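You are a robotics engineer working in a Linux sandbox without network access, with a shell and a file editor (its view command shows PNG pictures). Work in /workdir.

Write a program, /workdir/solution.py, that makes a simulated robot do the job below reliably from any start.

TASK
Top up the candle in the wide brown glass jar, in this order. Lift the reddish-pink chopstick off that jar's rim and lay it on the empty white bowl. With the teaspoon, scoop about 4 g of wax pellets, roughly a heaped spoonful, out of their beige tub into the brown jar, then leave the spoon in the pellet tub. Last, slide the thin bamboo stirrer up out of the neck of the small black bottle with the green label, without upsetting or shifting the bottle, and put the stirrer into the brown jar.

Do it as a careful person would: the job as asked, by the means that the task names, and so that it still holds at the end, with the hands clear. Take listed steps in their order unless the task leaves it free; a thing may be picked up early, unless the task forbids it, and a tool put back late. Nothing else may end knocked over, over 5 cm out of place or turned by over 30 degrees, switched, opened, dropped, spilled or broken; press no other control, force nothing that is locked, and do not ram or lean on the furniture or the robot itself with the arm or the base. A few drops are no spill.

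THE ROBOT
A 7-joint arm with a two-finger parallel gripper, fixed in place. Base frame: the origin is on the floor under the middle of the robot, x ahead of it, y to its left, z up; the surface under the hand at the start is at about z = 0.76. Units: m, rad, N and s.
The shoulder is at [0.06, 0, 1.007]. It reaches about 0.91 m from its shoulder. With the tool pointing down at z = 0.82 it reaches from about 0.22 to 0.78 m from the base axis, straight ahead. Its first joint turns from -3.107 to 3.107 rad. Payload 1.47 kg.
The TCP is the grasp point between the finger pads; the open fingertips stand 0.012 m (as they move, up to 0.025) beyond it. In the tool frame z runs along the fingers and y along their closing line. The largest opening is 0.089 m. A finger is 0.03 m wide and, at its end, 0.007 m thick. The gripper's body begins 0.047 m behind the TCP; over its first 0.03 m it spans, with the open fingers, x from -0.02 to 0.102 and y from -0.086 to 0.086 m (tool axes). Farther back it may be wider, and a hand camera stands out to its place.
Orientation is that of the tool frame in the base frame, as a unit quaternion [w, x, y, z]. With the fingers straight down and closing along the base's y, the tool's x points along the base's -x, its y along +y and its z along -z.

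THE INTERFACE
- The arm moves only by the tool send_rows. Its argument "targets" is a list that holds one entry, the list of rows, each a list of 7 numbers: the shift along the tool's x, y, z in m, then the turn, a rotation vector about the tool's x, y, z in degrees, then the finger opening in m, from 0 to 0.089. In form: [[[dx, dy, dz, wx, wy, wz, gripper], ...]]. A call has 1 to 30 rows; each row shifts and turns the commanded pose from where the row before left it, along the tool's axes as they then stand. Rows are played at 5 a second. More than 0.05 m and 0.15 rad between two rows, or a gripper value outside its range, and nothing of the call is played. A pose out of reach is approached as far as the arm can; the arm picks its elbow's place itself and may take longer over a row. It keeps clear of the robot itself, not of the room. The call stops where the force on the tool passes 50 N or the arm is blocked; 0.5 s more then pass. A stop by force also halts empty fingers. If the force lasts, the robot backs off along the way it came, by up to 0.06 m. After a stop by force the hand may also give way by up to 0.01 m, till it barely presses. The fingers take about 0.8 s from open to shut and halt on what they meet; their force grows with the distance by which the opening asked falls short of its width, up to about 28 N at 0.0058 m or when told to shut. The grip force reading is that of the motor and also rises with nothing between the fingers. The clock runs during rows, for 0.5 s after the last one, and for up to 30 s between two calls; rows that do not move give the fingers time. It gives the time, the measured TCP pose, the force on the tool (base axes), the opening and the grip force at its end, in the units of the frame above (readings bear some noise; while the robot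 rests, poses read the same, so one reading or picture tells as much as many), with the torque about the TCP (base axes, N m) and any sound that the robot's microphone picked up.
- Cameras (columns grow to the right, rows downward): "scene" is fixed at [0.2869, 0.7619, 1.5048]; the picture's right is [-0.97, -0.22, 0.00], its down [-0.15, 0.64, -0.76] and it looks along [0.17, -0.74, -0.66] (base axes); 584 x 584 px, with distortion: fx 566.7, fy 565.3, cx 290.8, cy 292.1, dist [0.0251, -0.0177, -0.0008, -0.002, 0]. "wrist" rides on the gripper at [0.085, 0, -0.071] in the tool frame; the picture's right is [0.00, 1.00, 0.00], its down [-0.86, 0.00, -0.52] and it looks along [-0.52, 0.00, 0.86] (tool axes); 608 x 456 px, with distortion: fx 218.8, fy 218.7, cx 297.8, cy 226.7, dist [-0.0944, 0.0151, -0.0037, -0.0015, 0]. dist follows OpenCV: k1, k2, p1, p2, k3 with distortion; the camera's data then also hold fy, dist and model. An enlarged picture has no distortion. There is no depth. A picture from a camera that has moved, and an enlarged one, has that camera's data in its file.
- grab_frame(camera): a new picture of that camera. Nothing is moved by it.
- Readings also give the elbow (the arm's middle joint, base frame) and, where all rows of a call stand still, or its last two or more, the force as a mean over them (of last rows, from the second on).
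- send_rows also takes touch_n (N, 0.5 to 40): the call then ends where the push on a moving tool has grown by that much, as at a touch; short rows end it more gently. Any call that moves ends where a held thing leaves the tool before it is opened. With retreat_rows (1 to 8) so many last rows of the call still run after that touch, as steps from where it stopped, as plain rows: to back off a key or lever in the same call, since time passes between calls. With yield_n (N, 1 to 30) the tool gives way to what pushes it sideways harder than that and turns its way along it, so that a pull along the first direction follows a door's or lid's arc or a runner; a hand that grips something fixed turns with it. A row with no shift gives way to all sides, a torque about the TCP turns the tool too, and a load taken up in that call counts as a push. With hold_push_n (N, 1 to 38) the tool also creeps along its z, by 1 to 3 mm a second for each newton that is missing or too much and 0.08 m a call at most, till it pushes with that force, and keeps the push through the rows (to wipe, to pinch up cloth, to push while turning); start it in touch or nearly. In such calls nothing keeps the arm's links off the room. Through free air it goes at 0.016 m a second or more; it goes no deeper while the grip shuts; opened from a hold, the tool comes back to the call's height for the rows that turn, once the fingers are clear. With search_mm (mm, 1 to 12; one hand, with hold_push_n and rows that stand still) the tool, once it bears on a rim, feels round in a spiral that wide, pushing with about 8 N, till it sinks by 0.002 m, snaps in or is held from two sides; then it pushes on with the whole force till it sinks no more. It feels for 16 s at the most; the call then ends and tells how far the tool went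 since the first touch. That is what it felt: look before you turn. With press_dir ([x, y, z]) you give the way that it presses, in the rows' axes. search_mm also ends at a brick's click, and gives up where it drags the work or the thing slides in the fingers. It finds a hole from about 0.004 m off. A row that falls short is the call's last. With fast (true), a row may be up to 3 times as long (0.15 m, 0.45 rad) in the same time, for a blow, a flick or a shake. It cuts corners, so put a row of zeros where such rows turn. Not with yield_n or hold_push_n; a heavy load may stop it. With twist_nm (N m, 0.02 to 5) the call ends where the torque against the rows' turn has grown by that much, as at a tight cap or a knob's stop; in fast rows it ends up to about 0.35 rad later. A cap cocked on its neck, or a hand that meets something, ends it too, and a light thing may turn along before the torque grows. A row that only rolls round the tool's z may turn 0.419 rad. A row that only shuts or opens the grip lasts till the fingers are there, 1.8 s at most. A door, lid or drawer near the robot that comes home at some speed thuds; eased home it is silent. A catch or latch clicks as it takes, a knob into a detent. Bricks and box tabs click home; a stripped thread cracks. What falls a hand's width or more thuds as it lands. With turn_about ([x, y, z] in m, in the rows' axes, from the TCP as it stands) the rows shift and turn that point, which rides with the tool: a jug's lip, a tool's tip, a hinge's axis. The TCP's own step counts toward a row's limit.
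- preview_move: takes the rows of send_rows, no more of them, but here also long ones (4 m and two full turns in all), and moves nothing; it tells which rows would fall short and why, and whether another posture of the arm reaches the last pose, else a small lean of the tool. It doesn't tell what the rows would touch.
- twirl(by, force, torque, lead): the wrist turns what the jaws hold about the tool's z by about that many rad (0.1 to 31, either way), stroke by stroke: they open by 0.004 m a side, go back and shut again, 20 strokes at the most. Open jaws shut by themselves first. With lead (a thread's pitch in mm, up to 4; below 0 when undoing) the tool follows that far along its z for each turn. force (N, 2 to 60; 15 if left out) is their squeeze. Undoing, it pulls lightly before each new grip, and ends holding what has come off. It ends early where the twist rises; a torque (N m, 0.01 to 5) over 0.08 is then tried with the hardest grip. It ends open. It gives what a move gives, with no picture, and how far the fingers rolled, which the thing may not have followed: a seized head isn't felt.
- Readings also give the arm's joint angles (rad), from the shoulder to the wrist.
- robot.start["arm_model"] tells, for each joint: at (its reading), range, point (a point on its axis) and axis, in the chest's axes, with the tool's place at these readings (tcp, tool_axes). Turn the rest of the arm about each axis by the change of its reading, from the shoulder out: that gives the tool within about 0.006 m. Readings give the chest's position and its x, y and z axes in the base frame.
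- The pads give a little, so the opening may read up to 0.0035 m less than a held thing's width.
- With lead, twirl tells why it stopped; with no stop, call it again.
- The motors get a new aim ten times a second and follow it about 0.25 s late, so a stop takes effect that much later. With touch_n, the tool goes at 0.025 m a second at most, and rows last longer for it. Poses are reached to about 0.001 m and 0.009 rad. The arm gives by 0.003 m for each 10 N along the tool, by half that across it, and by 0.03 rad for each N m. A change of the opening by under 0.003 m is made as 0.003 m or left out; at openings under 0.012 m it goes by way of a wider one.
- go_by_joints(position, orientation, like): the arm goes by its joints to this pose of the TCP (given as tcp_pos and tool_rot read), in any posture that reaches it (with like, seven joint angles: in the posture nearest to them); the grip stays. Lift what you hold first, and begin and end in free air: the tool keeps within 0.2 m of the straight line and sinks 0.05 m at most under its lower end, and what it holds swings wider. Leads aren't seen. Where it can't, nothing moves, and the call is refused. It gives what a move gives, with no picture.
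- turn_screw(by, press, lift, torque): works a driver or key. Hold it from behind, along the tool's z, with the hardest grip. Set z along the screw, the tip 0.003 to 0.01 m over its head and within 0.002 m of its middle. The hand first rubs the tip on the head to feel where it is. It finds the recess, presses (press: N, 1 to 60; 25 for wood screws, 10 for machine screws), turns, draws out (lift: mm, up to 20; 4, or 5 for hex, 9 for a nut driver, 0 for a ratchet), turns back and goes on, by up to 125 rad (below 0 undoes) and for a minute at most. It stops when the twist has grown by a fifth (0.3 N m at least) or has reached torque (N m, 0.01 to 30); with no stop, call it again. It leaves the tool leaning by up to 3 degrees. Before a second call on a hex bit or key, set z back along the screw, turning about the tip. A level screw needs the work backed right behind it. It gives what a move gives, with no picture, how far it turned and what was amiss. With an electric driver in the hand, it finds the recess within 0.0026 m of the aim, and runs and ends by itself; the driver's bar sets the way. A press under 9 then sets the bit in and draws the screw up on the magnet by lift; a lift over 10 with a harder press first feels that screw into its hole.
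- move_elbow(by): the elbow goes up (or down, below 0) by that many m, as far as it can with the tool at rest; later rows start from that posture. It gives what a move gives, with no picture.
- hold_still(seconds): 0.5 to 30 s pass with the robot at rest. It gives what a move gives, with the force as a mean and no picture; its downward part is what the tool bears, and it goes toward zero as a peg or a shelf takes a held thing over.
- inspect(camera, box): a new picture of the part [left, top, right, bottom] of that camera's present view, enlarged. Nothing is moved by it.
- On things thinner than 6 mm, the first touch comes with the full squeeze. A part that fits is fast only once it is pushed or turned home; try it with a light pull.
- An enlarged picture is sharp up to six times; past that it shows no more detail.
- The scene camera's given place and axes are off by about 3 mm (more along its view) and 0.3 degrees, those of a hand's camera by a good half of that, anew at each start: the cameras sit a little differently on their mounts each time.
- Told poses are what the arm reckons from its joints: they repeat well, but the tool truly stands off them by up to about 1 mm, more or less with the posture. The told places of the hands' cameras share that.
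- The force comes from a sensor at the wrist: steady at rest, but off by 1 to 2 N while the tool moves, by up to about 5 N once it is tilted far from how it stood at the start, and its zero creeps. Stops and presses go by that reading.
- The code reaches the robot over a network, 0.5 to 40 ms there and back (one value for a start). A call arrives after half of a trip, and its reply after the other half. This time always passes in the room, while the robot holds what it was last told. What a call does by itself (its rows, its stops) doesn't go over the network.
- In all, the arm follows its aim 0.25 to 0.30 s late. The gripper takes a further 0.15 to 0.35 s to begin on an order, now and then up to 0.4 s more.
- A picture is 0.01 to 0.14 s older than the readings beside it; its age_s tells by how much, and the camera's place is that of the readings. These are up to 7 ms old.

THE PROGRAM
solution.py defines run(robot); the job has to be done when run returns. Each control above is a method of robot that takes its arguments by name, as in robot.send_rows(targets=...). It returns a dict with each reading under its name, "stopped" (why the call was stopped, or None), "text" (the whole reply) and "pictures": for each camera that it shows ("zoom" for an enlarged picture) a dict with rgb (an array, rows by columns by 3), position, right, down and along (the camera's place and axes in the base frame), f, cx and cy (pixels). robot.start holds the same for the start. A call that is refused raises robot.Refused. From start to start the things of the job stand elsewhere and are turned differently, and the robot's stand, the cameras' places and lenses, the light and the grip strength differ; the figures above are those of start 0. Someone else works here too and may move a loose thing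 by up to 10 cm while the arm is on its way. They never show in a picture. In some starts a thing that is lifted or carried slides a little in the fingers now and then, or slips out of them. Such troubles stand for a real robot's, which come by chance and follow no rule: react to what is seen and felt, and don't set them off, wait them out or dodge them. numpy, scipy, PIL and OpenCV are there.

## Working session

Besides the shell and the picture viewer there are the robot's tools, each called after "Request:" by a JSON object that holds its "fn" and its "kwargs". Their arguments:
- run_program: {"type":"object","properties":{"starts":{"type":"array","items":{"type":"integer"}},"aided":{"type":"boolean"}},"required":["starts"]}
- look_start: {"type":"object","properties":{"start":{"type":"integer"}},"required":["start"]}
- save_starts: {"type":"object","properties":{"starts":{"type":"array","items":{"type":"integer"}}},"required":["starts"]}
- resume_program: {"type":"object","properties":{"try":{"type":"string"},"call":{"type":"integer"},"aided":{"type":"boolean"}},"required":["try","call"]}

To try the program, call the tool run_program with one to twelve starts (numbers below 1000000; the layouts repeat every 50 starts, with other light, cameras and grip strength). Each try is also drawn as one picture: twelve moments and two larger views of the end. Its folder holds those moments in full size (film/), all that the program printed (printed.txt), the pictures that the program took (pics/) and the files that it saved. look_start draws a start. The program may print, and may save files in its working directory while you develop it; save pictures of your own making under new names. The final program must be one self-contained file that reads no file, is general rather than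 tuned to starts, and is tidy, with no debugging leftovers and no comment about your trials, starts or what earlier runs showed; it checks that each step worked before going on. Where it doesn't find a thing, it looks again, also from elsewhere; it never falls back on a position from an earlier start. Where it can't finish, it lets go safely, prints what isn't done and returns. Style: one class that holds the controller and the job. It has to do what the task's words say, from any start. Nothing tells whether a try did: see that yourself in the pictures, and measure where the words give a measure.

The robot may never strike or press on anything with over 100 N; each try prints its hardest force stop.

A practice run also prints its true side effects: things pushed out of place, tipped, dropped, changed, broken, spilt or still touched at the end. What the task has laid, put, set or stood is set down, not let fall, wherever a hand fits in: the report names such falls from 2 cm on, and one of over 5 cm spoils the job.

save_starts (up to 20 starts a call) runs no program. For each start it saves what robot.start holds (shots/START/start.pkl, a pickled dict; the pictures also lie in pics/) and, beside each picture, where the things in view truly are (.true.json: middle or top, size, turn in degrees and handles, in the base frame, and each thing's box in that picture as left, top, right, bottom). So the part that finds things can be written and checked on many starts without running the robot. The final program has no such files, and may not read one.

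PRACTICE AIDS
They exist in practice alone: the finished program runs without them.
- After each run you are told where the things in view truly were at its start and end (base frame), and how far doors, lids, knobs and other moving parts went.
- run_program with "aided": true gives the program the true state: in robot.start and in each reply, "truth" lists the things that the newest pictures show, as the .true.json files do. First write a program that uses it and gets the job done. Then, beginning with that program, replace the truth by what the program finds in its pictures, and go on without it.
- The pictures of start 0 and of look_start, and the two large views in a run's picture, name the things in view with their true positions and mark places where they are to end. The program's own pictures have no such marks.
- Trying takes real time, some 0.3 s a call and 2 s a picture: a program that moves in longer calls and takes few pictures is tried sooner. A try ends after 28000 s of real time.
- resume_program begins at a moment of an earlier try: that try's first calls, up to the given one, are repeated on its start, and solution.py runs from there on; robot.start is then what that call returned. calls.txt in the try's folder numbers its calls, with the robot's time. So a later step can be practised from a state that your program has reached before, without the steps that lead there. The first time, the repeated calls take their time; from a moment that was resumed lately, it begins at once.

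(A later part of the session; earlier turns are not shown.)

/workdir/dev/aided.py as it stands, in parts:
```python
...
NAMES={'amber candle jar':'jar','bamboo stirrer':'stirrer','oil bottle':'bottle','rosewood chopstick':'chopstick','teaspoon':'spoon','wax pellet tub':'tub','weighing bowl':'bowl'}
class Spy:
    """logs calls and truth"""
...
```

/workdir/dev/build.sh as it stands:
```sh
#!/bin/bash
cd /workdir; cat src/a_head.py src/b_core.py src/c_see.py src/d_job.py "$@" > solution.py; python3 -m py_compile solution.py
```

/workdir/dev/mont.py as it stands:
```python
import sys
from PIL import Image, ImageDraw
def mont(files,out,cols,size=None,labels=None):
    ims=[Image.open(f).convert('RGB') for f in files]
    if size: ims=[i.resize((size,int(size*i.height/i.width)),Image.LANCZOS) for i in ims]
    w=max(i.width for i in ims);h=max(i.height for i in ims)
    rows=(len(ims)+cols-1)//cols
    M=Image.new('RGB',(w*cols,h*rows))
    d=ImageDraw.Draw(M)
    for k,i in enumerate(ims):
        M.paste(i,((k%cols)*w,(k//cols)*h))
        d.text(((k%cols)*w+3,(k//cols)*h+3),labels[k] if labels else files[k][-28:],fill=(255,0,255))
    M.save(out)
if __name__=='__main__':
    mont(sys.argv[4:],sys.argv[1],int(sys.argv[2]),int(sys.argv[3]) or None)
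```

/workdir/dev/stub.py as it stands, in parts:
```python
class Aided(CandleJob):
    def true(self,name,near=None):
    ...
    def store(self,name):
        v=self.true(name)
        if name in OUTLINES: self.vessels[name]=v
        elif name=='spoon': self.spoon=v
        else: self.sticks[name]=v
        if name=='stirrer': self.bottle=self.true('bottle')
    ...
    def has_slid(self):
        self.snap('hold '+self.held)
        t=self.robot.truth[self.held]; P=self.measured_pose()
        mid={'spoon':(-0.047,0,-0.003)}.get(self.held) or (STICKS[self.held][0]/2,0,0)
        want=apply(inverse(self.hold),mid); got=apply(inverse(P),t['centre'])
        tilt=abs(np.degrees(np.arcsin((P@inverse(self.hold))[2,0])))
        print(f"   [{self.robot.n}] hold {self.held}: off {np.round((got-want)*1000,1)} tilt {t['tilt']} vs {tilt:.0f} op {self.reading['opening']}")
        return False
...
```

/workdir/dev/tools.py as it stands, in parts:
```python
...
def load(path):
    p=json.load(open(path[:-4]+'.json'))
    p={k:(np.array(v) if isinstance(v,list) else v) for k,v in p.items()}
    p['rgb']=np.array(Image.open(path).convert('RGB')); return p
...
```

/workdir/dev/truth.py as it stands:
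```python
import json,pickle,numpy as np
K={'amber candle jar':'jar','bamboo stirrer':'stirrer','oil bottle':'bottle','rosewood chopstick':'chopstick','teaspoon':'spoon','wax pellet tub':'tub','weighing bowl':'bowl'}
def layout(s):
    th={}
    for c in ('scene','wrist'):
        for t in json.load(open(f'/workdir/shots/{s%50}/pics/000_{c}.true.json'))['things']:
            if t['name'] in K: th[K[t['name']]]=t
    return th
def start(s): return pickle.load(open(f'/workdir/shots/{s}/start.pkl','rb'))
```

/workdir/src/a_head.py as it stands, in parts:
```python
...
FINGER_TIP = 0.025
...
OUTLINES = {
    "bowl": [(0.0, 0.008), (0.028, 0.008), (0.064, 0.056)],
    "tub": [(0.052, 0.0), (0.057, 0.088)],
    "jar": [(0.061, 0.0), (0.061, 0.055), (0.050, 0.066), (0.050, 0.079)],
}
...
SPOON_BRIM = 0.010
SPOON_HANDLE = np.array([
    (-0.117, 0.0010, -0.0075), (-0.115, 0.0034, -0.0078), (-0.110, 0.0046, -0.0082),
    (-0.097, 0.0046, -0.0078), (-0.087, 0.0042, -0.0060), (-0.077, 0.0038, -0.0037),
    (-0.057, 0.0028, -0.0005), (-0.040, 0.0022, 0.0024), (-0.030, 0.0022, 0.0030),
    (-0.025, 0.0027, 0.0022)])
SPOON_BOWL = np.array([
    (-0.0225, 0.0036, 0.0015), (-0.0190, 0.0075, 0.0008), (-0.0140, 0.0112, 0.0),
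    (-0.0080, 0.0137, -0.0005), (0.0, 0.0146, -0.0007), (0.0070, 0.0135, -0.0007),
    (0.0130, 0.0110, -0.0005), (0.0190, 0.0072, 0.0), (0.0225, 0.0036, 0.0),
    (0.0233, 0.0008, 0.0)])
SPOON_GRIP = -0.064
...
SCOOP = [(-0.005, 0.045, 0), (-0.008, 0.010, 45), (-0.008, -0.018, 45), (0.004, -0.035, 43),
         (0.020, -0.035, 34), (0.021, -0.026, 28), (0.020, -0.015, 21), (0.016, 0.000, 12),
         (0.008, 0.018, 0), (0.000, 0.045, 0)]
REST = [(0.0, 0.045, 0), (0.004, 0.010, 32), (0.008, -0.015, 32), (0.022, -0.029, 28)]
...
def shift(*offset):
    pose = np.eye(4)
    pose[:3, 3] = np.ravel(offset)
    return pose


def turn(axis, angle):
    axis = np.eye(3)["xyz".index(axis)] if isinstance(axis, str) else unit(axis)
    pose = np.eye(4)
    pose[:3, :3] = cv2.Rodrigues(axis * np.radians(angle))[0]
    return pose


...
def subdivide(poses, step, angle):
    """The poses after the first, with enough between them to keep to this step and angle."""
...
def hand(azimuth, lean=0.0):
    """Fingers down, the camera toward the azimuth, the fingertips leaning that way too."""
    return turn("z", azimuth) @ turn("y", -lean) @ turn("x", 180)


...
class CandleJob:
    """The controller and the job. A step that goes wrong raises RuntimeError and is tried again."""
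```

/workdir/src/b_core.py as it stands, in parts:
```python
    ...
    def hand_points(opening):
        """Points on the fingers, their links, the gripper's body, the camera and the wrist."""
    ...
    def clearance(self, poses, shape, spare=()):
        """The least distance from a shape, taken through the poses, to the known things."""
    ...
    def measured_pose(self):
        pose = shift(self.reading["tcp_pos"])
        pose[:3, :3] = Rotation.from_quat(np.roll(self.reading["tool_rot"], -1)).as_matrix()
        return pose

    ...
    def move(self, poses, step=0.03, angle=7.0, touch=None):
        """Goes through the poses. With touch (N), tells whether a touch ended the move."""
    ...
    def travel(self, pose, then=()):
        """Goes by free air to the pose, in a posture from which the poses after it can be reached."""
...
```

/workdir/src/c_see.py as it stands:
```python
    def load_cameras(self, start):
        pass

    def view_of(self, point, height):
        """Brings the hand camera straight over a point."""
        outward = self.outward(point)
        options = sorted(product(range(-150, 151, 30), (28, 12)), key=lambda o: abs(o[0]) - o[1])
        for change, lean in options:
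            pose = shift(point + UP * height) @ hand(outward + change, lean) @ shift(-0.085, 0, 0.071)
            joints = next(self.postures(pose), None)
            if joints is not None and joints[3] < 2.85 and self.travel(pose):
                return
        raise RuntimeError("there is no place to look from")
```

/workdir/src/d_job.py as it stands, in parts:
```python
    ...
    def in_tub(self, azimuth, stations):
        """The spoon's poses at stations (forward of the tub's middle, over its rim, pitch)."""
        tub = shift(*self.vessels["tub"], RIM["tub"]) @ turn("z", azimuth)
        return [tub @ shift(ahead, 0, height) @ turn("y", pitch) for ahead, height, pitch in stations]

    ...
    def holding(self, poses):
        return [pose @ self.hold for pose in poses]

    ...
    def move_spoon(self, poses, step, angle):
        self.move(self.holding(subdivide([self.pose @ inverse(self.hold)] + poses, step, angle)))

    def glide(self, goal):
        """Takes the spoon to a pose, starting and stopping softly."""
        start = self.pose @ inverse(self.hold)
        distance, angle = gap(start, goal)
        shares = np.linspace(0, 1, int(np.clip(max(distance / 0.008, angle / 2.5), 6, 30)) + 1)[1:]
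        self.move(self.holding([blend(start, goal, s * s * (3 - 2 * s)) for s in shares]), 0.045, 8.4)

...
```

View /tmp/m.png

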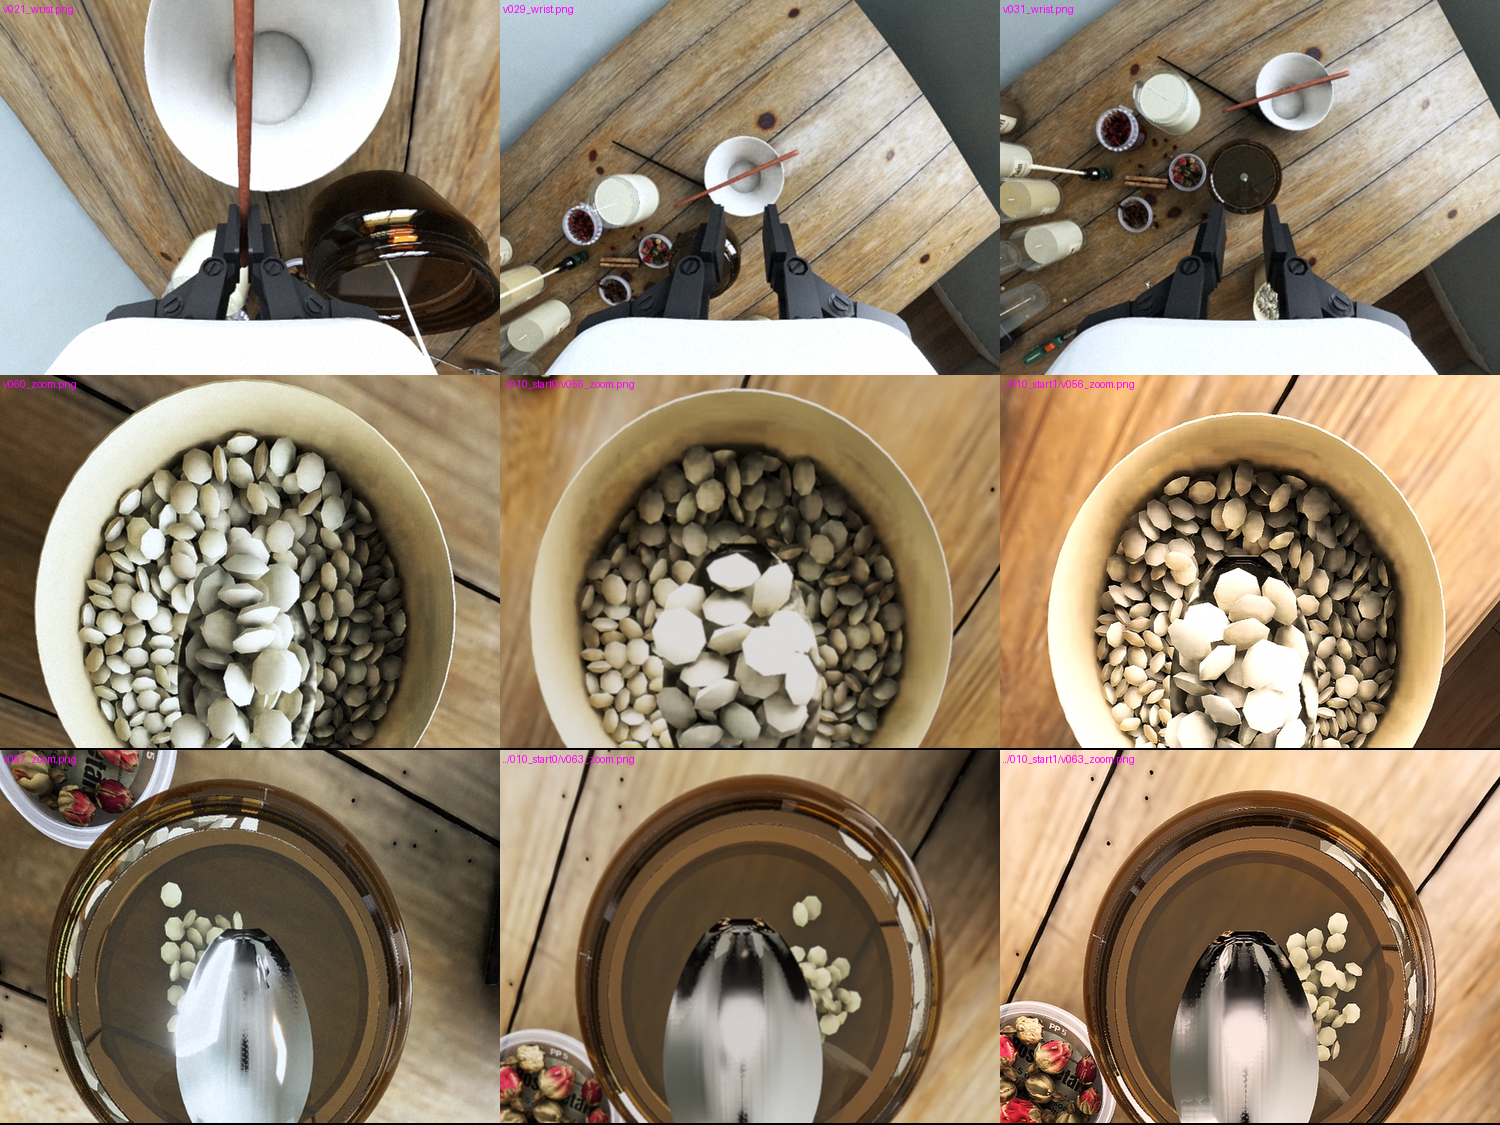

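```bash
cd /workdir
sed -n 1,60p dev/e4.py | tail -42; python3 - <<'E'
import sys; sys.path.insert(0,'/workdir/dev')
from truth import *
for s in range(50):
    L=layout(s); a=np.radians(-90-L['jar']['yaw']); R=np.array([[np.cos(a),-np.sin(a)],[np.sin(a),np.cos(a)]]); j=np.array(L['jar']['centre'][:2])
    f=lambda p:(R@(np.array(p[:2])-j)).round(3).tolist()
    print(s,'bowl',f(L['bowl']['centre']),'tub',f(L['tub']['centre']),'spoon',f(L['spoon']['centre']),'robot',f([0.06,0]))
E
```

```text
    Z=np.array([0,0,1.])
    yaw=D(-101.3); ex=np.array([np.cos(yaw),np.sin(yaw),0])
    beta=D(5); R=hand(yaw,beta)
    tip=T['teaspoon']-ex*0.016; tip[2]=0.76+0.015*np.sin(beta)
    g=tip-R[:,2]*0.025
    b.go([(g+Z*0.05,R),(g+Z*0.008,R)],grip=0.024,step=0.03)
    b.go([(g-Z*0.005,R)],step=0.002,touch_n=2.0)
    b.go([(b.p+Z*0.0005,R)])
    b.grab(0.0,1); b.grab(0.0,2)
    b.r.grab_frame(camera='wrist')
    g=b.p.copy()
    b.go([(g+Z*0.01,R)],step=0.004)
    b.go([(g+Z*0.15,R)],step=0.03)
    b.r.grab_frame(camera='wrist'); b.zoom('scene',b.p,60); show(b,'teaspoon')
    if b.last['opening']<0.002: return
    Rs=rotv([0,0,yaw]); ps=T['teaspoon']+ex*0.047; ps[2]=0.77   # spoon bowl centre at rim level
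    Rh=Rs.T@R; ph=Rs.T@(g-ps)
    pickle.dump((Rh,ph),open('/workdir/dev/hold.pkl','wb'))
    def sp(c,az,pitch,roll=0):
        S=rotv([0,0,az])@rotv([0,D(pitch),0])@rotv([D(roll),0,0])
        return (np.array(c)+S@ph,S@Rh)
    tub=T['tub']; az=D(-90); e=np.array([np.cos(az),np.sin(az),0])
    def at(u,z,pitch): return sp([*(tub+e*u)[:2],z],az,pitch)
    b.go([at(0,0.92,0)])
    print('MARK')
    b.go([at(-0.005,0.86,45)])
    b.go([at(-0.005,0.830,45)],step=0.006); b.r.grab_frame(camera='wrist')
    b.go([at(0.008,0.813,42),at(0.026,0.813,33)],step=0.004,ang=0.04); b.r.grab_frame(camera='wrist');b.zoom('scene',tub+Z*0.04,50);show(b,'teaspoon','wax pellet tub')
    b.go([at(0.028,0.822,28),at(0.028,0.832,21)],step=0.004,ang=0.04); b.r.grab_frame(camera='wrist');b.zoom('scene',tub+Z*0.04,50);show(b,'teaspoon','wax pellet tub')
    b.go([at(0.028,0.845,12),at(0.024,0.865,0)],step=0.004,ang=0.04); b.r.grab_frame(camera='wrist');b.zoom('scene',tub+Z*0.04,50);show(b,'teaspoon','wax pellet tub')
    b.go([at(0.0,0.90,0)],step=0.01)
    b.zoom('wrist',[*tub[:2],0.90],76)
    jar=T['jar']; az=D(-60); e=np.array([np.cos(az),np.sin(az),0]); n=np.array([-e[1],e[0],0])
    c=jar-e*0.012-n*0.020
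    b.go([sp([*c[:2],0.90],az,0)],step=0.015,ang=0.06)
    b.zoom('wrist',[*c[:2],0.90],76)
    b.go([sp([*c[:2],0.862],az,0)],step=0.01,ang=0.06)
    for pitch in (15,30,45,60):
        b.go([sp([*c[:2],0.862],az,pitch)],step=0.01,ang=0.06)
        b.zoom('wrist',[*c[:2],0.862],76); show(b,'teaspoon','amber candle jar')
    b.go([sp([*c[:2],0.92],az,30)],step=0.02)
    b.zoom('scene',jar,50)
0 bowl [-0.053, -0.148] tub [-0.19, 0.157] spoon [-0.362, 0.346] robot [-0.549, 0.057]
1 bowl [-0.13, -0.153] tub [-0.31, -0.123] spoon [-0.168, 0.253] robot [-0.709, 0.247]
2 bowl [-0.078, -0.172] tub [-0.23, 0.037] spoon [-0.141, 0.222] robot [-0.659, 0.197]
3 bowl [-0.138, -0.17] tub [-0.31, 0.218] spoon [-0.232, 0.035] robot [-0.549, 0.257]
4 bowl [-0.112, -0.155] tub [-0.328, -0.029] spoon [-0.138, 0.031] robot [-0.549, 0.307]
5 bowl [0.019, -0.176] tub [-0.241, -0.196] spoon [-0.218, 0.034] robot [-0.659, 0.197]
6 bowl [-0.065, -0.193] tub [-0.263, -0.109] spoon [-0.352, 0.077] robot [-0.549, 0.257]
7 bowl [0.072, -0.145] tub [-0.207, 0.049] spoon [-0.141, 0.296] robot [-0.549, 0.357]
8 bowl [0.108, -0.189] tub [-0.221, -0.198] spoon [-0.163, -0.019] robot [-0.549, -0.043]
9 bowl [-0.001, -0.166] tub [-0.323, 0.098] spoon [-0.181, 0.258] robot [-0.659, 0.247]
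10 bowl [-0.081, -0.165] tub [-0.327, -0.126] spoon [-0.319, 0.364] robot [-0.599, 0.307]
11 bowl [-0.019, -0.17] tub [-0.186, 0.137] spoon [-0.245, 0.346] robot [-0.549, 0.257]
12 bowl [-0.058, -0.17] tub [-0.295, -0.097] spoon [-0.215, 0.195] robot [-0.549, 0.357]
13 bowl [-0.071, -0.183] tub [-0.248, -0.118] spoon [-0.295, 0.174] robot [-0.659, 0.247]
14 bowl [-0.117, -0.155] tub [-0.231, 0.054] spoon [-0.311, 0.203] robot [-0.659, 0.247]
15 bowl [-0.074, -0.161] tub [-0.306, -0.0] spoon [-0.361, 0.209] robot [-0.709, 0.197]
16 bowl [0.047, -0.152] tub [-0.261, -0.009] spoon [-0.223, 0.353] robot [-0.599, 0.307]
17 bowl [-0.075, -0.182] tub [-0.328, 0.004] spoon [-0.324, 0.359] robot [-0.668, 0.264]
18 bowl [-0.127, -0.158] tub [-0.318, -0.07] spoon [-0.169, 0.079] robot [-0.659, 0.247]
19 bowl [-0.042, -0.162] tub [-0.184, 0.08] spoon [-0.307, 0.304] robot [-0.599, 0.257]
20 bowl [0.127, -0.182] tub [-0.295, -0.105] spoon [-0.316, 0.377] robot [-0.617, 0.049]
21 bowl [0.05, -0.182] tub [-0.308, -0.039] spoon [-0.249, 0.371] robot [-0.599, 0.207]
22 bowl [0.105, -0.171] tub [-0.232, -0.147] spoon [-0.213, 0.261] robot [-0.549, 0.157]
23 bowl [0.026, -0.183] tub [-0.256, 0.218] spoon [-0.346, 0.022] robot [-0.659, 0.247]
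24 bowl [-0.035, -0.164] tub [-0.271, -0.056] spoon [-0.324, 0.128] robot [-0.709, 0.197]
25 bowl [-0.126, -0.155] tub [-0.317, -0.101] spoon [-0.182, 0.035] robot [-0.709, 0.197]
26 bowl [-0.012, -0.184] tub [-0.273, -0.189] spoon [-0.275, 0.283] robot [-0.709, 0.247]
27 bowl [-0.004, -0.179] tub [-0.323, 0.066] spoon [-0.369, 0.315] robot [-0.667, 0.214]
28 bowl [-0.026, -0.161] tub [-0.223, 0.24] spoon [-0.363, 0.256] robot [-0.549, 0.357]
29 bowl [0.003, -0.167] tub [-0.169, -0.202] spoon [-0.321, 0.376] robot [-0.599, 0.307]
30 bowl [-0.07, -0.157] tub [-0.305, -0.051] spoon [-0.247, 0.145] robot [-0.549, 0.307]
31 bowl [-0.037, -0.153] tub [-0.332, 0.113] spoon [-0.155, 0.38] robot [-0.667, 0.214]
32 bowl [-0.02, -0.163] tub [-0.214, 0.053] spoon [-0.296, 0.234] robot [-0.549, 0.307]
33 bowl [0.088, -0.174] tub [-0.321, -0.17] spoon [-0.323, 0.214] robot [-0.659, 0.197]
34 bowl [-0.032, -0.179] tub [-0.15, 0.194] spoon [-0.371, 0.27] robot [-0.599, 0.307]
35 bowl [-0.054, -0.159] tub [-0.15, 0.169] spoon [-0.335, 0.11] robot [-0.709, 0.247]
36 bowl [-0.082, -0.185] tub [-0.348, 0.196] spoon [-0.125, 0.354] robot [-0.549, 0.307]
37 bowl [-0.019, -0.174] tub [-0.232, -0.017] spoon [-0.2, 0.356] robot [-0.599, 0.257]
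38 bowl [-0.08, -0.176] tub [-0.302, -0.186] spoon [-0.325, 0.047] robot [-0.659, 0.247]
39 bowl [0.048, -0.151] tub [-0.329, -0.049] spoon [-0.254, 0.2] robot [-0.659, 0.197]
40 bowl [-0.128, -0.154] tub [-0.154, 0.205] spoon [-0.318, 0.158] robot [-0.659, 0.247]
41 bowl [-0.119, -0.171] tub [-0.336, 0.016] spoon [-0.209, 0.374] robot [-0.667, 0.214]
42 bowl [-0.039, -0.174] tub [-0.277, -0.21] spoon [-0.223, 0.381] robot [-0.659, 0.297]
43 bowl [-0.093, -0.159] tub [-0.32, 0.199] spoon [-0.292, -0.026] robot [-0.659, 0.247]
44 bowl [0.09, -0.18] tub [-0.305, -0.143] spoon [-0.343, 0.089] robot [-0.549, -0.143]
45 bowl [-0.038, -0.178] tub [-0.295, -0.139] spoon [-0.169, 0.238] robot [-0.659, 0.247]
46 bowl [0.077, -0.168] tub [-0.325, -0.157] spoon [-0.302, 0.135] robot [-0.549, 0.307]
47 bowl [0.017, -0.192] tub [-0.251, -0.058] spoon [-0.256, 0.3] robot [-0.599, 0.257]
48 bowl [-0.114, -0.169] tub [-0.299, 0.124] spoon [-0.175, 0.378] robot [-0.599, 0.357]
49 bowl [-0.017, -0.172] tub [-0.272, -0.162] spoon [-0.253, 0.097] robot [-0.659, 0.197]
```

```bash
cd /workdir; cat > dev/x1.py <<'E'
import pickle
def resume(robot,s,cls=Aided):
    st=pickle.load(open(f'/workdir/shots/{s}/start.pkl','rb'))
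    now=robot.start; spy=Spy(robot); spy.start=st; job=cls(spy); spy.job=job
    job.reading=now; job.pose=job.measured_pose()
    for c in ('scene','wrist'):
        for t in json.load(open(f'/workdir/shots/{s}/pics/000_{c}.true.json'))['things']:
            if t['name'] in NAMES: spy.truth.setdefault(NAMES[t['name']],t)
    for n in OUTLINES: job.store(n)
    return job
VAR={
'A':SCOOP,
'B':[(-0.005,0.045,0),(-0.005,0.012,45),(-0.005,-0.018,45),(0.008,-0.035,42),(0.026,-0.035,33),(0.028,-0.026,27),(0.028,-0.016,19),(0.024,-0.007,13),(0.018,0.003,6),(0.010,0.016,-3),(0,0.045,-3)],
'C':[(-0.005,0.045,0),(-0.012,0.012,48),(-0.012,-0.018,48),(0.002,-0.040,46),(0.024,-0.040,36),(0.027,-0.030,29),(0.027,-0.018,20),(0.024,-0.008,13),(0.018,0.003,6),(0.010,0.016,-3),(0,0.045,-3)],
}
def run(robot):
    job=resume(robot,0); job.held='spoon'; job.grip=0.0
    job.hold=shift(SPOON_GRIP,0,0.0019-SPOON_BRIM)@hand(0,5)@shift(0,0,-FINGER_TIP)
    spots=[(0.30,0.26),(0.30,0.38),(0.42,0.26),(0.42,0.38),(0.30,-0.1),(0.42,-0.1)]
    for k,(v,az) in enumerate((('A',-40),('B',20),('C',80),('A',-100),('B',-160+360),('C',140))):
        st=job.in_tub(az,VAR[v]); r=job.holding(st)
        print(v,az,'clear',round(job.clearance(r,job.hand_points(0.008))*1000,1),job.travel(r[0],r[1:]))
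        job.move_spoon(st[1:2],0.012,5.0); job.move_spoon(st[2:],0.004,2.5)
        job.robot.inspect(camera='wrist',box=[176,40,416,220]); job.has_slid()
        o=shift(*spots[k],0.89)@turn('z',az)
        job.glide(o); job.glide(shift(0,0,-0.11)@o)
        low=shift(0,0,-0.105)@o
        job.move_spoon([low@turn('y',p)@turn('x',q) for p,q in ((15,22),(35,45),(55,70))],0.01,3)
        job.move_spoon([shift(0,0,0.05)@low@turn('y',45)@turn('x',45),o],0.02,7)
        job.move([shift(0,0,0.02)@job.pose@shift(-0.05,0,0)])
        job.robot.tag='count'; job.robot.inspect(camera='wrist',box=[196,40,396,190]); job.robot.tag=''
E
dev/build.sh dev/aided.py dev/x1.py
```

```text
(no output)
```

Request:
{"fn": "resume_program", "kwargs": {"try": "010_start0", "call": 47, "aided": true}}

```text
start 0: the program crashed; ended at 59 s after 0 calls; force stops 0; side effects: spoon is still touched; picture: runs/011_start0/film.png
truly, at the start (base frame, m): rosewood chopstick middle [0.602, -0.034, 0.843], turned 77.0 degrees; weighing bowl middle [0.556, -0.205, 0.788], turned -90.0 degrees; teaspoon middle [0.247, 0.289, 0.767], turned -102.0 degrees; wax pellet tub middle [0.419, 0.1, 0.804], turned -124.0 degrees; amber candle jar middle [0.609, -0.057, 0.817], turned -90.0 degrees; bamboo stirrer middle [0.762, 0.164, 0.838], turned 78.0 degrees; oil bottle middle [0.763, 0.17, 0.79], turned -102.0 degrees
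truly, at the end (base frame, m): rosewood chopstick middle [0.548, -0.192, 0.82], turned 120.0 degrees; weighing bowl middle [0.556, -0.205, 0.788], turned -90.0 degrees; teaspoon middle [0.247, 0.289, 0.888], turned -102.0 degrees; wax pellet tub middle [0.419, 0.1, 0.804], turned -124.0 degrees; amber candle jar middle [0.609, -0.057, 0.817], turned -90.0 degrees; bamboo stirrer middle [0.762, 0.164, 0.838], turned 78.0 degrees; oil bottle middle [0.763, 0.17, 0.79], turned -102.0 degrees; lighter key middle [0.525, 0.512, 0.78], slid to -0.0 (shut 0.0, open 0.004); candle lighter middle [0.525, 0.487, 0.769], turned -90.0 degrees; rose petal middle [0.529, 0.054, 0.763], turned 8.0 degrees; rose petal middle [0.544, 0.068, 0.763], turned 6.0 degrees; rose petal middle [0.562, 0.049, 0.763], turned 11.0 degrees; rose petal middle [0.571, 0.055, 0.763], turned -80.0 degrees; rose petal middle [0.624, 0.141, 0.763], turned -102.0 degrees; star anise middle [0.644, 0.159, 0.765], turned -102.0 degrees; wicked jar middle [0.64, 0.49, 0.816], turned -90.0 degrees
truly, parts that move: lighter key slides from 0 (shut) to 4 (open) mm: -0 at the start, -0 to -0 on the way, -0 at the end
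Traceback (most recent call last):
  File "solution.py", line 739, in <module>
    def resume(robot,s,cls=Aided):
                           ^^^^^
NameError: name 'Aided' is not defined
```

```bash
cd /workdir; wc -l dev/aided.py dev/stub.py; head -5 dev/aided.py; cat dev/stub.py | head -5; dev/build.sh dev/aided.py dev/stub.py dev/x1.py
```

```text
  28 dev/aided.py
  53 dev/stub.py
  81 total

import json, time
NAMES={'amber candle jar':'jar','bamboo stirrer':'stirrer','oil bottle':'bottle','rosewood chopstick':'chopstick','teaspoon':'spoon','wax pellet tub':'tub','weighing bowl':'bowl'}
class Spy:
    """logs calls and truth"""
class Aided(CandleJob):
    def true(self,name,near=None):
        t=self.robot.truth[name]; c=np.array(t['centre'])
        if name in OUTLINES or name=='bottle': return c[:2]
        if name=='spoon': return shift(c[0],c[1],TABLE+SPOON_BRIM)@turn('z',t['yaw'])@shift(0.047,0,0)
```

Request:
{"fn": "resume_program", "kwargs": {"try": "010_start0", "call": 47, "aided": true}}

```text
start 0: the program crashed; ended at 206 s after 60 calls; force stops 0; side effects: spilled 11 ml or g; spoon is still touched; something was spilt; picture: runs/012_start0/film.png
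truly, at the start (base frame, m): rosewood chopstick middle [0.602, -0.034, 0.843], turned 77.0 degrees; weighing bowl middle [0.556, -0.205, 0.788], turned -90.0 degrees; teaspoon middle [0.247, 0.289, 0.767], turned -102.0 degrees; wax pellet tub middle [0.419, 0.1, 0.804], turned -124.0 degrees; amber candle jar middle [0.609, -0.057, 0.817], turned -90.0 degrees; bamboo stirrer middle [0.762, 0.164, 0.838], turned 78.0 degrees; oil bottle middle [0.763, 0.17, 0.79], turned -102.0 degrees
truly, at the end (base frame, m): rosewood chopstick middle [0.548, -0.192, 0.82], turned 120.0 degrees; weighing bowl middle [0.556, -0.205, 0.788], turned -90.0 degrees; teaspoon middle [0.43, 0.425, 0.8], turned -111.0 degrees; wax pellet tub middle [0.42, 0.1, 0.804], turned -123.0 degrees; amber candle jar middle [0.609, -0.057, 0.817], turned -90.0 degrees; bamboo stirrer middle [0.762, 0.164, 0.838], turned 78.0 degrees; oil bottle middle [0.763, 0.17, 0.79], turned -102.0 degrees; lighter key middle [0.525, 0.512, 0.78], slid to -0.0 (shut 0.0, open 0.004); candle lighter middle [0.525, 0.487, 0.769], turned -90.0 degrees; wicked jar middle [0.64, 0.49, 0.816], turned -90.0 degrees; rose candle middle [0.705, 0.318, 0.801], turned -82.0 degrees; wicked jar middle [0.75, 0.49, 0.816], turned -90.0 degrees; star anise middle [0.659, 0.182, 0.767], turned -73.0 degrees; kitchen scale middle [0.68, 0.665, 0.769], turned -90.0 degrees; star anise middle [0.644, 0.159, 0.765], turned -102.0 degrees; star anise middle [0.657, 0.168, 0.765], turned -106.0 degrees
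truly, parts that move: lighter key slides from 0 (shut) to 4 (open) mm: -0 at the start, -0 to -0 on the way, -0 at the end
A -40 clear 3.7 True
   [9] hold spoon: off [-0.3 -0.2 -1.6] tilt 3 vs 0 op 0.008
B 20 clear 1.7 True
   [25] hold spoon: off [-0.5 -0.9 -1.6] tilt 6 vs 3 op 0.008
C 80 clear 0.7 True
   [41] hold spoon: off [-0.6 -0.4 -2.5] tilt 7 vs 3 op 0.008
A -100 clear 3.7 True
   [57] hold spoon: off [-1.8  3.2  4.2] tilt 88 vs 0 op 0.0027
Traceback (most recent call last):
  File "solution.py", line 818, in run
    job.move_spoon([low@turn('y',p)@turn('x',q) for p,q in ((15,22),(35,45),(55,70))],0.01,3)
    ~~~~~~~~~~~~~~^^^^^^^^^^^^^^^^^^^^^^^^^^^^^^^^^^^^^^^^^^^^^^^^^^^^^^^^^^^^^^^^^^^^^^^^^^^
  File "solution.py", line 559, in move_spoon
    self.move(self.holding(subdivide([self.pose @ inverse(self.hold)] + poses, step, angle)))
    ~~~~~~~~~^^^^^^^^^^^^^^^^^^^^^^^^^^^^^^^^^^^^^^^^^^^^^^^^^^^^^^^^^^^^^^^^^^^^^^^^^^^^^^^^
  File "solution.py", line 325, in move
    raise RuntimeError(reading["stopped"] or "the arm fell short")
RuntimeError: the arm fell short
```

```bash
cd /workdir/runs/012_start0; ls v*; python3 ../../dev/mont.py /tmp/m.png 4 480 $(ls v*zoom.png) v057_wrist.png; python3 - <<'E'
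import json
for l in open('log.jsonl'):
    d=json.loads(l)
    if d['tcp_pos'] and d['n']>46: print(d['n'],d['what'],d['tcp_pos'],d['opening'],d['contact_force'],d['truth']['spoon']['centre'],d['truth']['spoon']['tilt'])
E
```

```text
v008_zoom.png
v009_wrist.png
v016_zoom.png
v024_zoom.png
v025_wrist.png
v032_zoom.png
v040_zoom.png
v041_wrist.png
v048_zoom.png
v056_zoom.png
v057_wrist.png
47 send_rows [0.3993, 0.1463, 0.9225] 0.0027 [0.2, -0.3, 0.2] [0.405, 0.164, 0.899] 87
49 send_rows [0.3986, 0.1461, 0.9972] 0.0027 [0.0, -0.5, -0.4] [0.405, 0.164, 0.974] 87
50 go_by_joints [0.4315, 0.1702, 0.9972] 0.0027 [0.1, -0.9, -0.1] [0.426, 0.152, 0.974] 87
52 send_rows [0.4313, 0.1703, 0.9094] 0.0027 [0.1, -0.6, -0.2] [0.425, 0.153, 0.886] 87
53 send_rows [0.4264, 0.1423, 0.9168] 0.0027 [0.0, -0.9, -0.6] [0.424, 0.146, 0.887] 95
54 send_rows [0.4274, 0.1492, 0.8798] 0.0027 [-0.2, -0.7, -0.5] [0.422, 0.135, 0.854] 89
55 send_rows [0.4303, 0.1649, 0.9092] 0.0027 [0.2, -0.7, -0.2] [0.424, 0.148, 0.885] 87
58 send_rows [0.4317, 0.4449, 0.9064] 0.0027 [0.1, -0.8, -0.1] [0.426, 0.427, 0.883] 88
59 send_rows [0.4317, 0.445, 0.7976] 0.0027 [0.4, -0.6, 2.4] [0.426, 0.428, 0.774] 88
60 send_rows [0.4202, 0.4336, 0.8269] 0.0027 [0.4, -1.4, -0.3] [0.43, 0.425, 0.8] 63
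```

View /tmp/m.png

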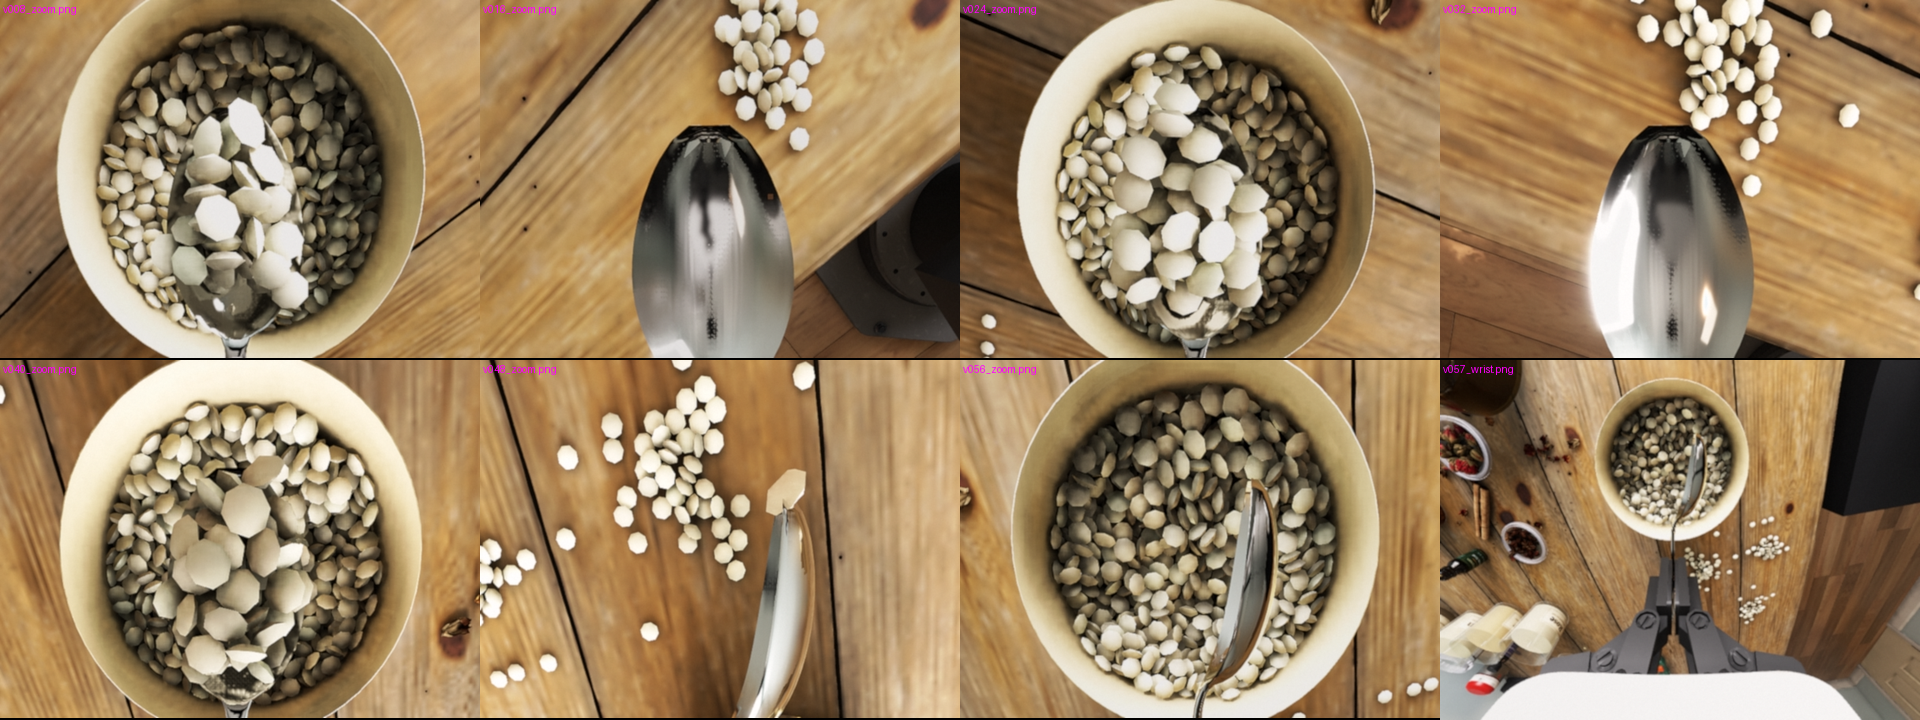

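```bash
cd /workdir
cat > dev/t5.py <<'E'
import sys
sys.path.insert(0,'/workdir/dev'); from truth import *
exec(''.join(open('/workdir/'+f).read() for f in ('src/a_head.py','src/b_core.py','src/c_see.py','src/d_job.py')))
j=CandleJob(type('R',(),{'start':start(0)})()); j.vessels={'tub':np.array([0.4,0.])}
j.hold=shift(SPOON_GRIP,0,0.0019-SPOON_BRIM)@hand(0,5)@shift(0,0,-FINGER_TIP)
def show(P):
    st=j.in_tub(0,P)
    for k in range(len(P)-1):
        seg=subdivide(st[k:k+2],0.001,1)
        print(P[k],P[k+1],*[f'{n} {j.clearance(ps,sh,("table",))*1000:.1f}' for n,ps,sh in (('hand',j.holding(seg),j.hand_points(0.008)),('handle',seg,np.array([np.interp(np.linspace(-.117,-.025,60),SPOON_HANDLE[:,0],SPOON_HANDLE[:,i]) for i in range(3)]).T),('bowl',seg,SPOON_BOWL))])
    print()
show([(-0.005,0.045,0),(-0.005,0.012,45),(-0.005,-0.018,45),(0.008,-0.035,42),(0.026,-0.035,33),(0.028,-0.026,27),(0.028,-0.016,19),(0.024,-0.007,13),(0.018,0.003,6),(0.010,0.016,-3),(0,0.045,-3)])
show([(-0.005,0.045,0),(-0.012,0.012,48),(-0.012,-0.018,48),(0.002,-0.040,46),(0.024,-0.040,36),(0.027,-0.030,29),(0.027,-0.018,20),(0.024,-0.008,13),(0.018,0.003,6),(0.010,0.016,-3),(0,0.045,-3)])
show([(-0.005,0.045,0),(-0.010,0.012,48),(-0.010,-0.018,48),(0.004,-0.038,46),(0.025,-0.038,37),(0.027,-0.028,30),(0.027,-0.017,22),(0.024,-0.007,15),(0.018,0.004,8),(0.010,0.018,-2),(0,0.045,-2)])
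show(REST)
E
python3 dev/t5.py
```

```text
(-0.005, 0.045, 0) (-0.005, 0.012, 45) hand 38.5 handle 45.0 bowl 43.0
(-0.005, 0.012, 45) (-0.005, -0.018, 45) hand 16.4 handle 24.4 bowl 36.7
(-0.005, -0.018, 45) (0.008, -0.035, 42) hand 10.3 handle 14.4 bowl 28.8
(0.008, -0.035, 42) (0.026, -0.035, 33) hand 7.0 handle 9.3 bowl 8.7
(0.026, -0.035, 33) (0.028, -0.026, 27) hand 8.4 handle 9.1 bowl 6.1
(0.028, -0.026, 27) (0.028, -0.016, 19) hand 5.3 handle 6.7 bowl 5.6
(0.028, -0.016, 19) (0.024, -0.007, 13) hand 1.7 handle 6.6 bowl 6.0
(0.024, -0.007, 13) (0.018, 0.003, 6) hand 1.8 handle 6.7 bowl 10.1
(0.018, 0.003, 6) (0.01, 0.016, -3) hand 5.2 handle 7.6 bowl 16.4
(0.01, 0.016, -3) (0, 0.045, -3) hand 5.9 handle 11.1 bowl 30.1

(-0.005, 0.045, 0) (-0.012, 0.012, 48) hand 38.5 handle 43.7 bowl 38.8
(-0.012, 0.012, 48) (-0.012, -0.018, 48) hand 14.8 handle 22.8 bowl 30.7
(-0.012, -0.018, 48) (0.002, -0.04, 46) hand 6.8 handle 11.9 bowl 31.2
(0.002, -0.04, 46) (0.024, -0.04, 36) hand 5.5 handle 8.7 bowl 11.1
(0.024, -0.04, 36) (0.027, -0.03, 29) hand 8.2 handle 8.1 bowl 7.3
(0.027, -0.03, 29) (0.027, -0.018, 20) hand 4.5 handle 6.1 bowl 6.6
(0.027, -0.018, 20) (0.024, -0.008, 13) hand 0.7 handle 5.7 bowl 6.9
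(0.024, -0.008, 13) (0.018, 0.003, 6) hand 0.9 handle 5.8 bowl 10.0
(0.018, 0.003, 6) (0.01, 0.016, -3) hand 5.2 handle 7.6 bowl 16.4
(0.01, 0.016, -3) (0, 0.045, -3) hand 5.9 handle 11.1 bowl 30.1

(-0.005, 0.045, 0) (-0.01, 0.012, 48) hand 38.5 handle 45.1 bowl 40.2
(-0.01, 0.012, 48) (-0.01, -0.018, 48) hand 15.8 handle 24.1 bowl 32.7
(-0.01, -0.018, 48) (0.004, -0.038, 46) hand 9.4 handle 14.7 bowl 33.2
(0.004, -0.038, 46) (0.025, -0.038, 37) hand 8.8 handle 12.5 bowl 10.4
(0.025, -0.038, 37) (0.027, -0.028, 30) hand 9.5 handle 11.6 bowl 7.5
(0.027, -0.028, 30) (0.027, -0.017, 22) hand 6.6 handle 10.1 bowl 6.9
(0.027, -0.017, 22) (0.024, -0.007, 15) hand 4.5 handle 9.6 bowl 7.2
(0.024, -0.007, 15) (0.018, 0.004, 8) hand 4.6 handle 9.6 bowl 10.2
(0.018, 0.004, 8) (0.01, 0.018, -2) hand 7.9 handle 11.2 bowl 16.5
(0.01, 0.018, -2) (0, 0.045, -2) hand 8.8 handle 14.3 bowl 31.1

(0.0, 0.045, 0) (0.004, 0.01, 32) hand 33.4 handle 41.5 bowl 33.0
(0.004, 0.01, 32) (0.008, -0.015, 32) hand 13.1 handle 20.0 bowl 27.6
(0.008, -0.015, 32) (0.022, -0.029, 28) hand 2.5 handle 6.1 bowl 12.1
```

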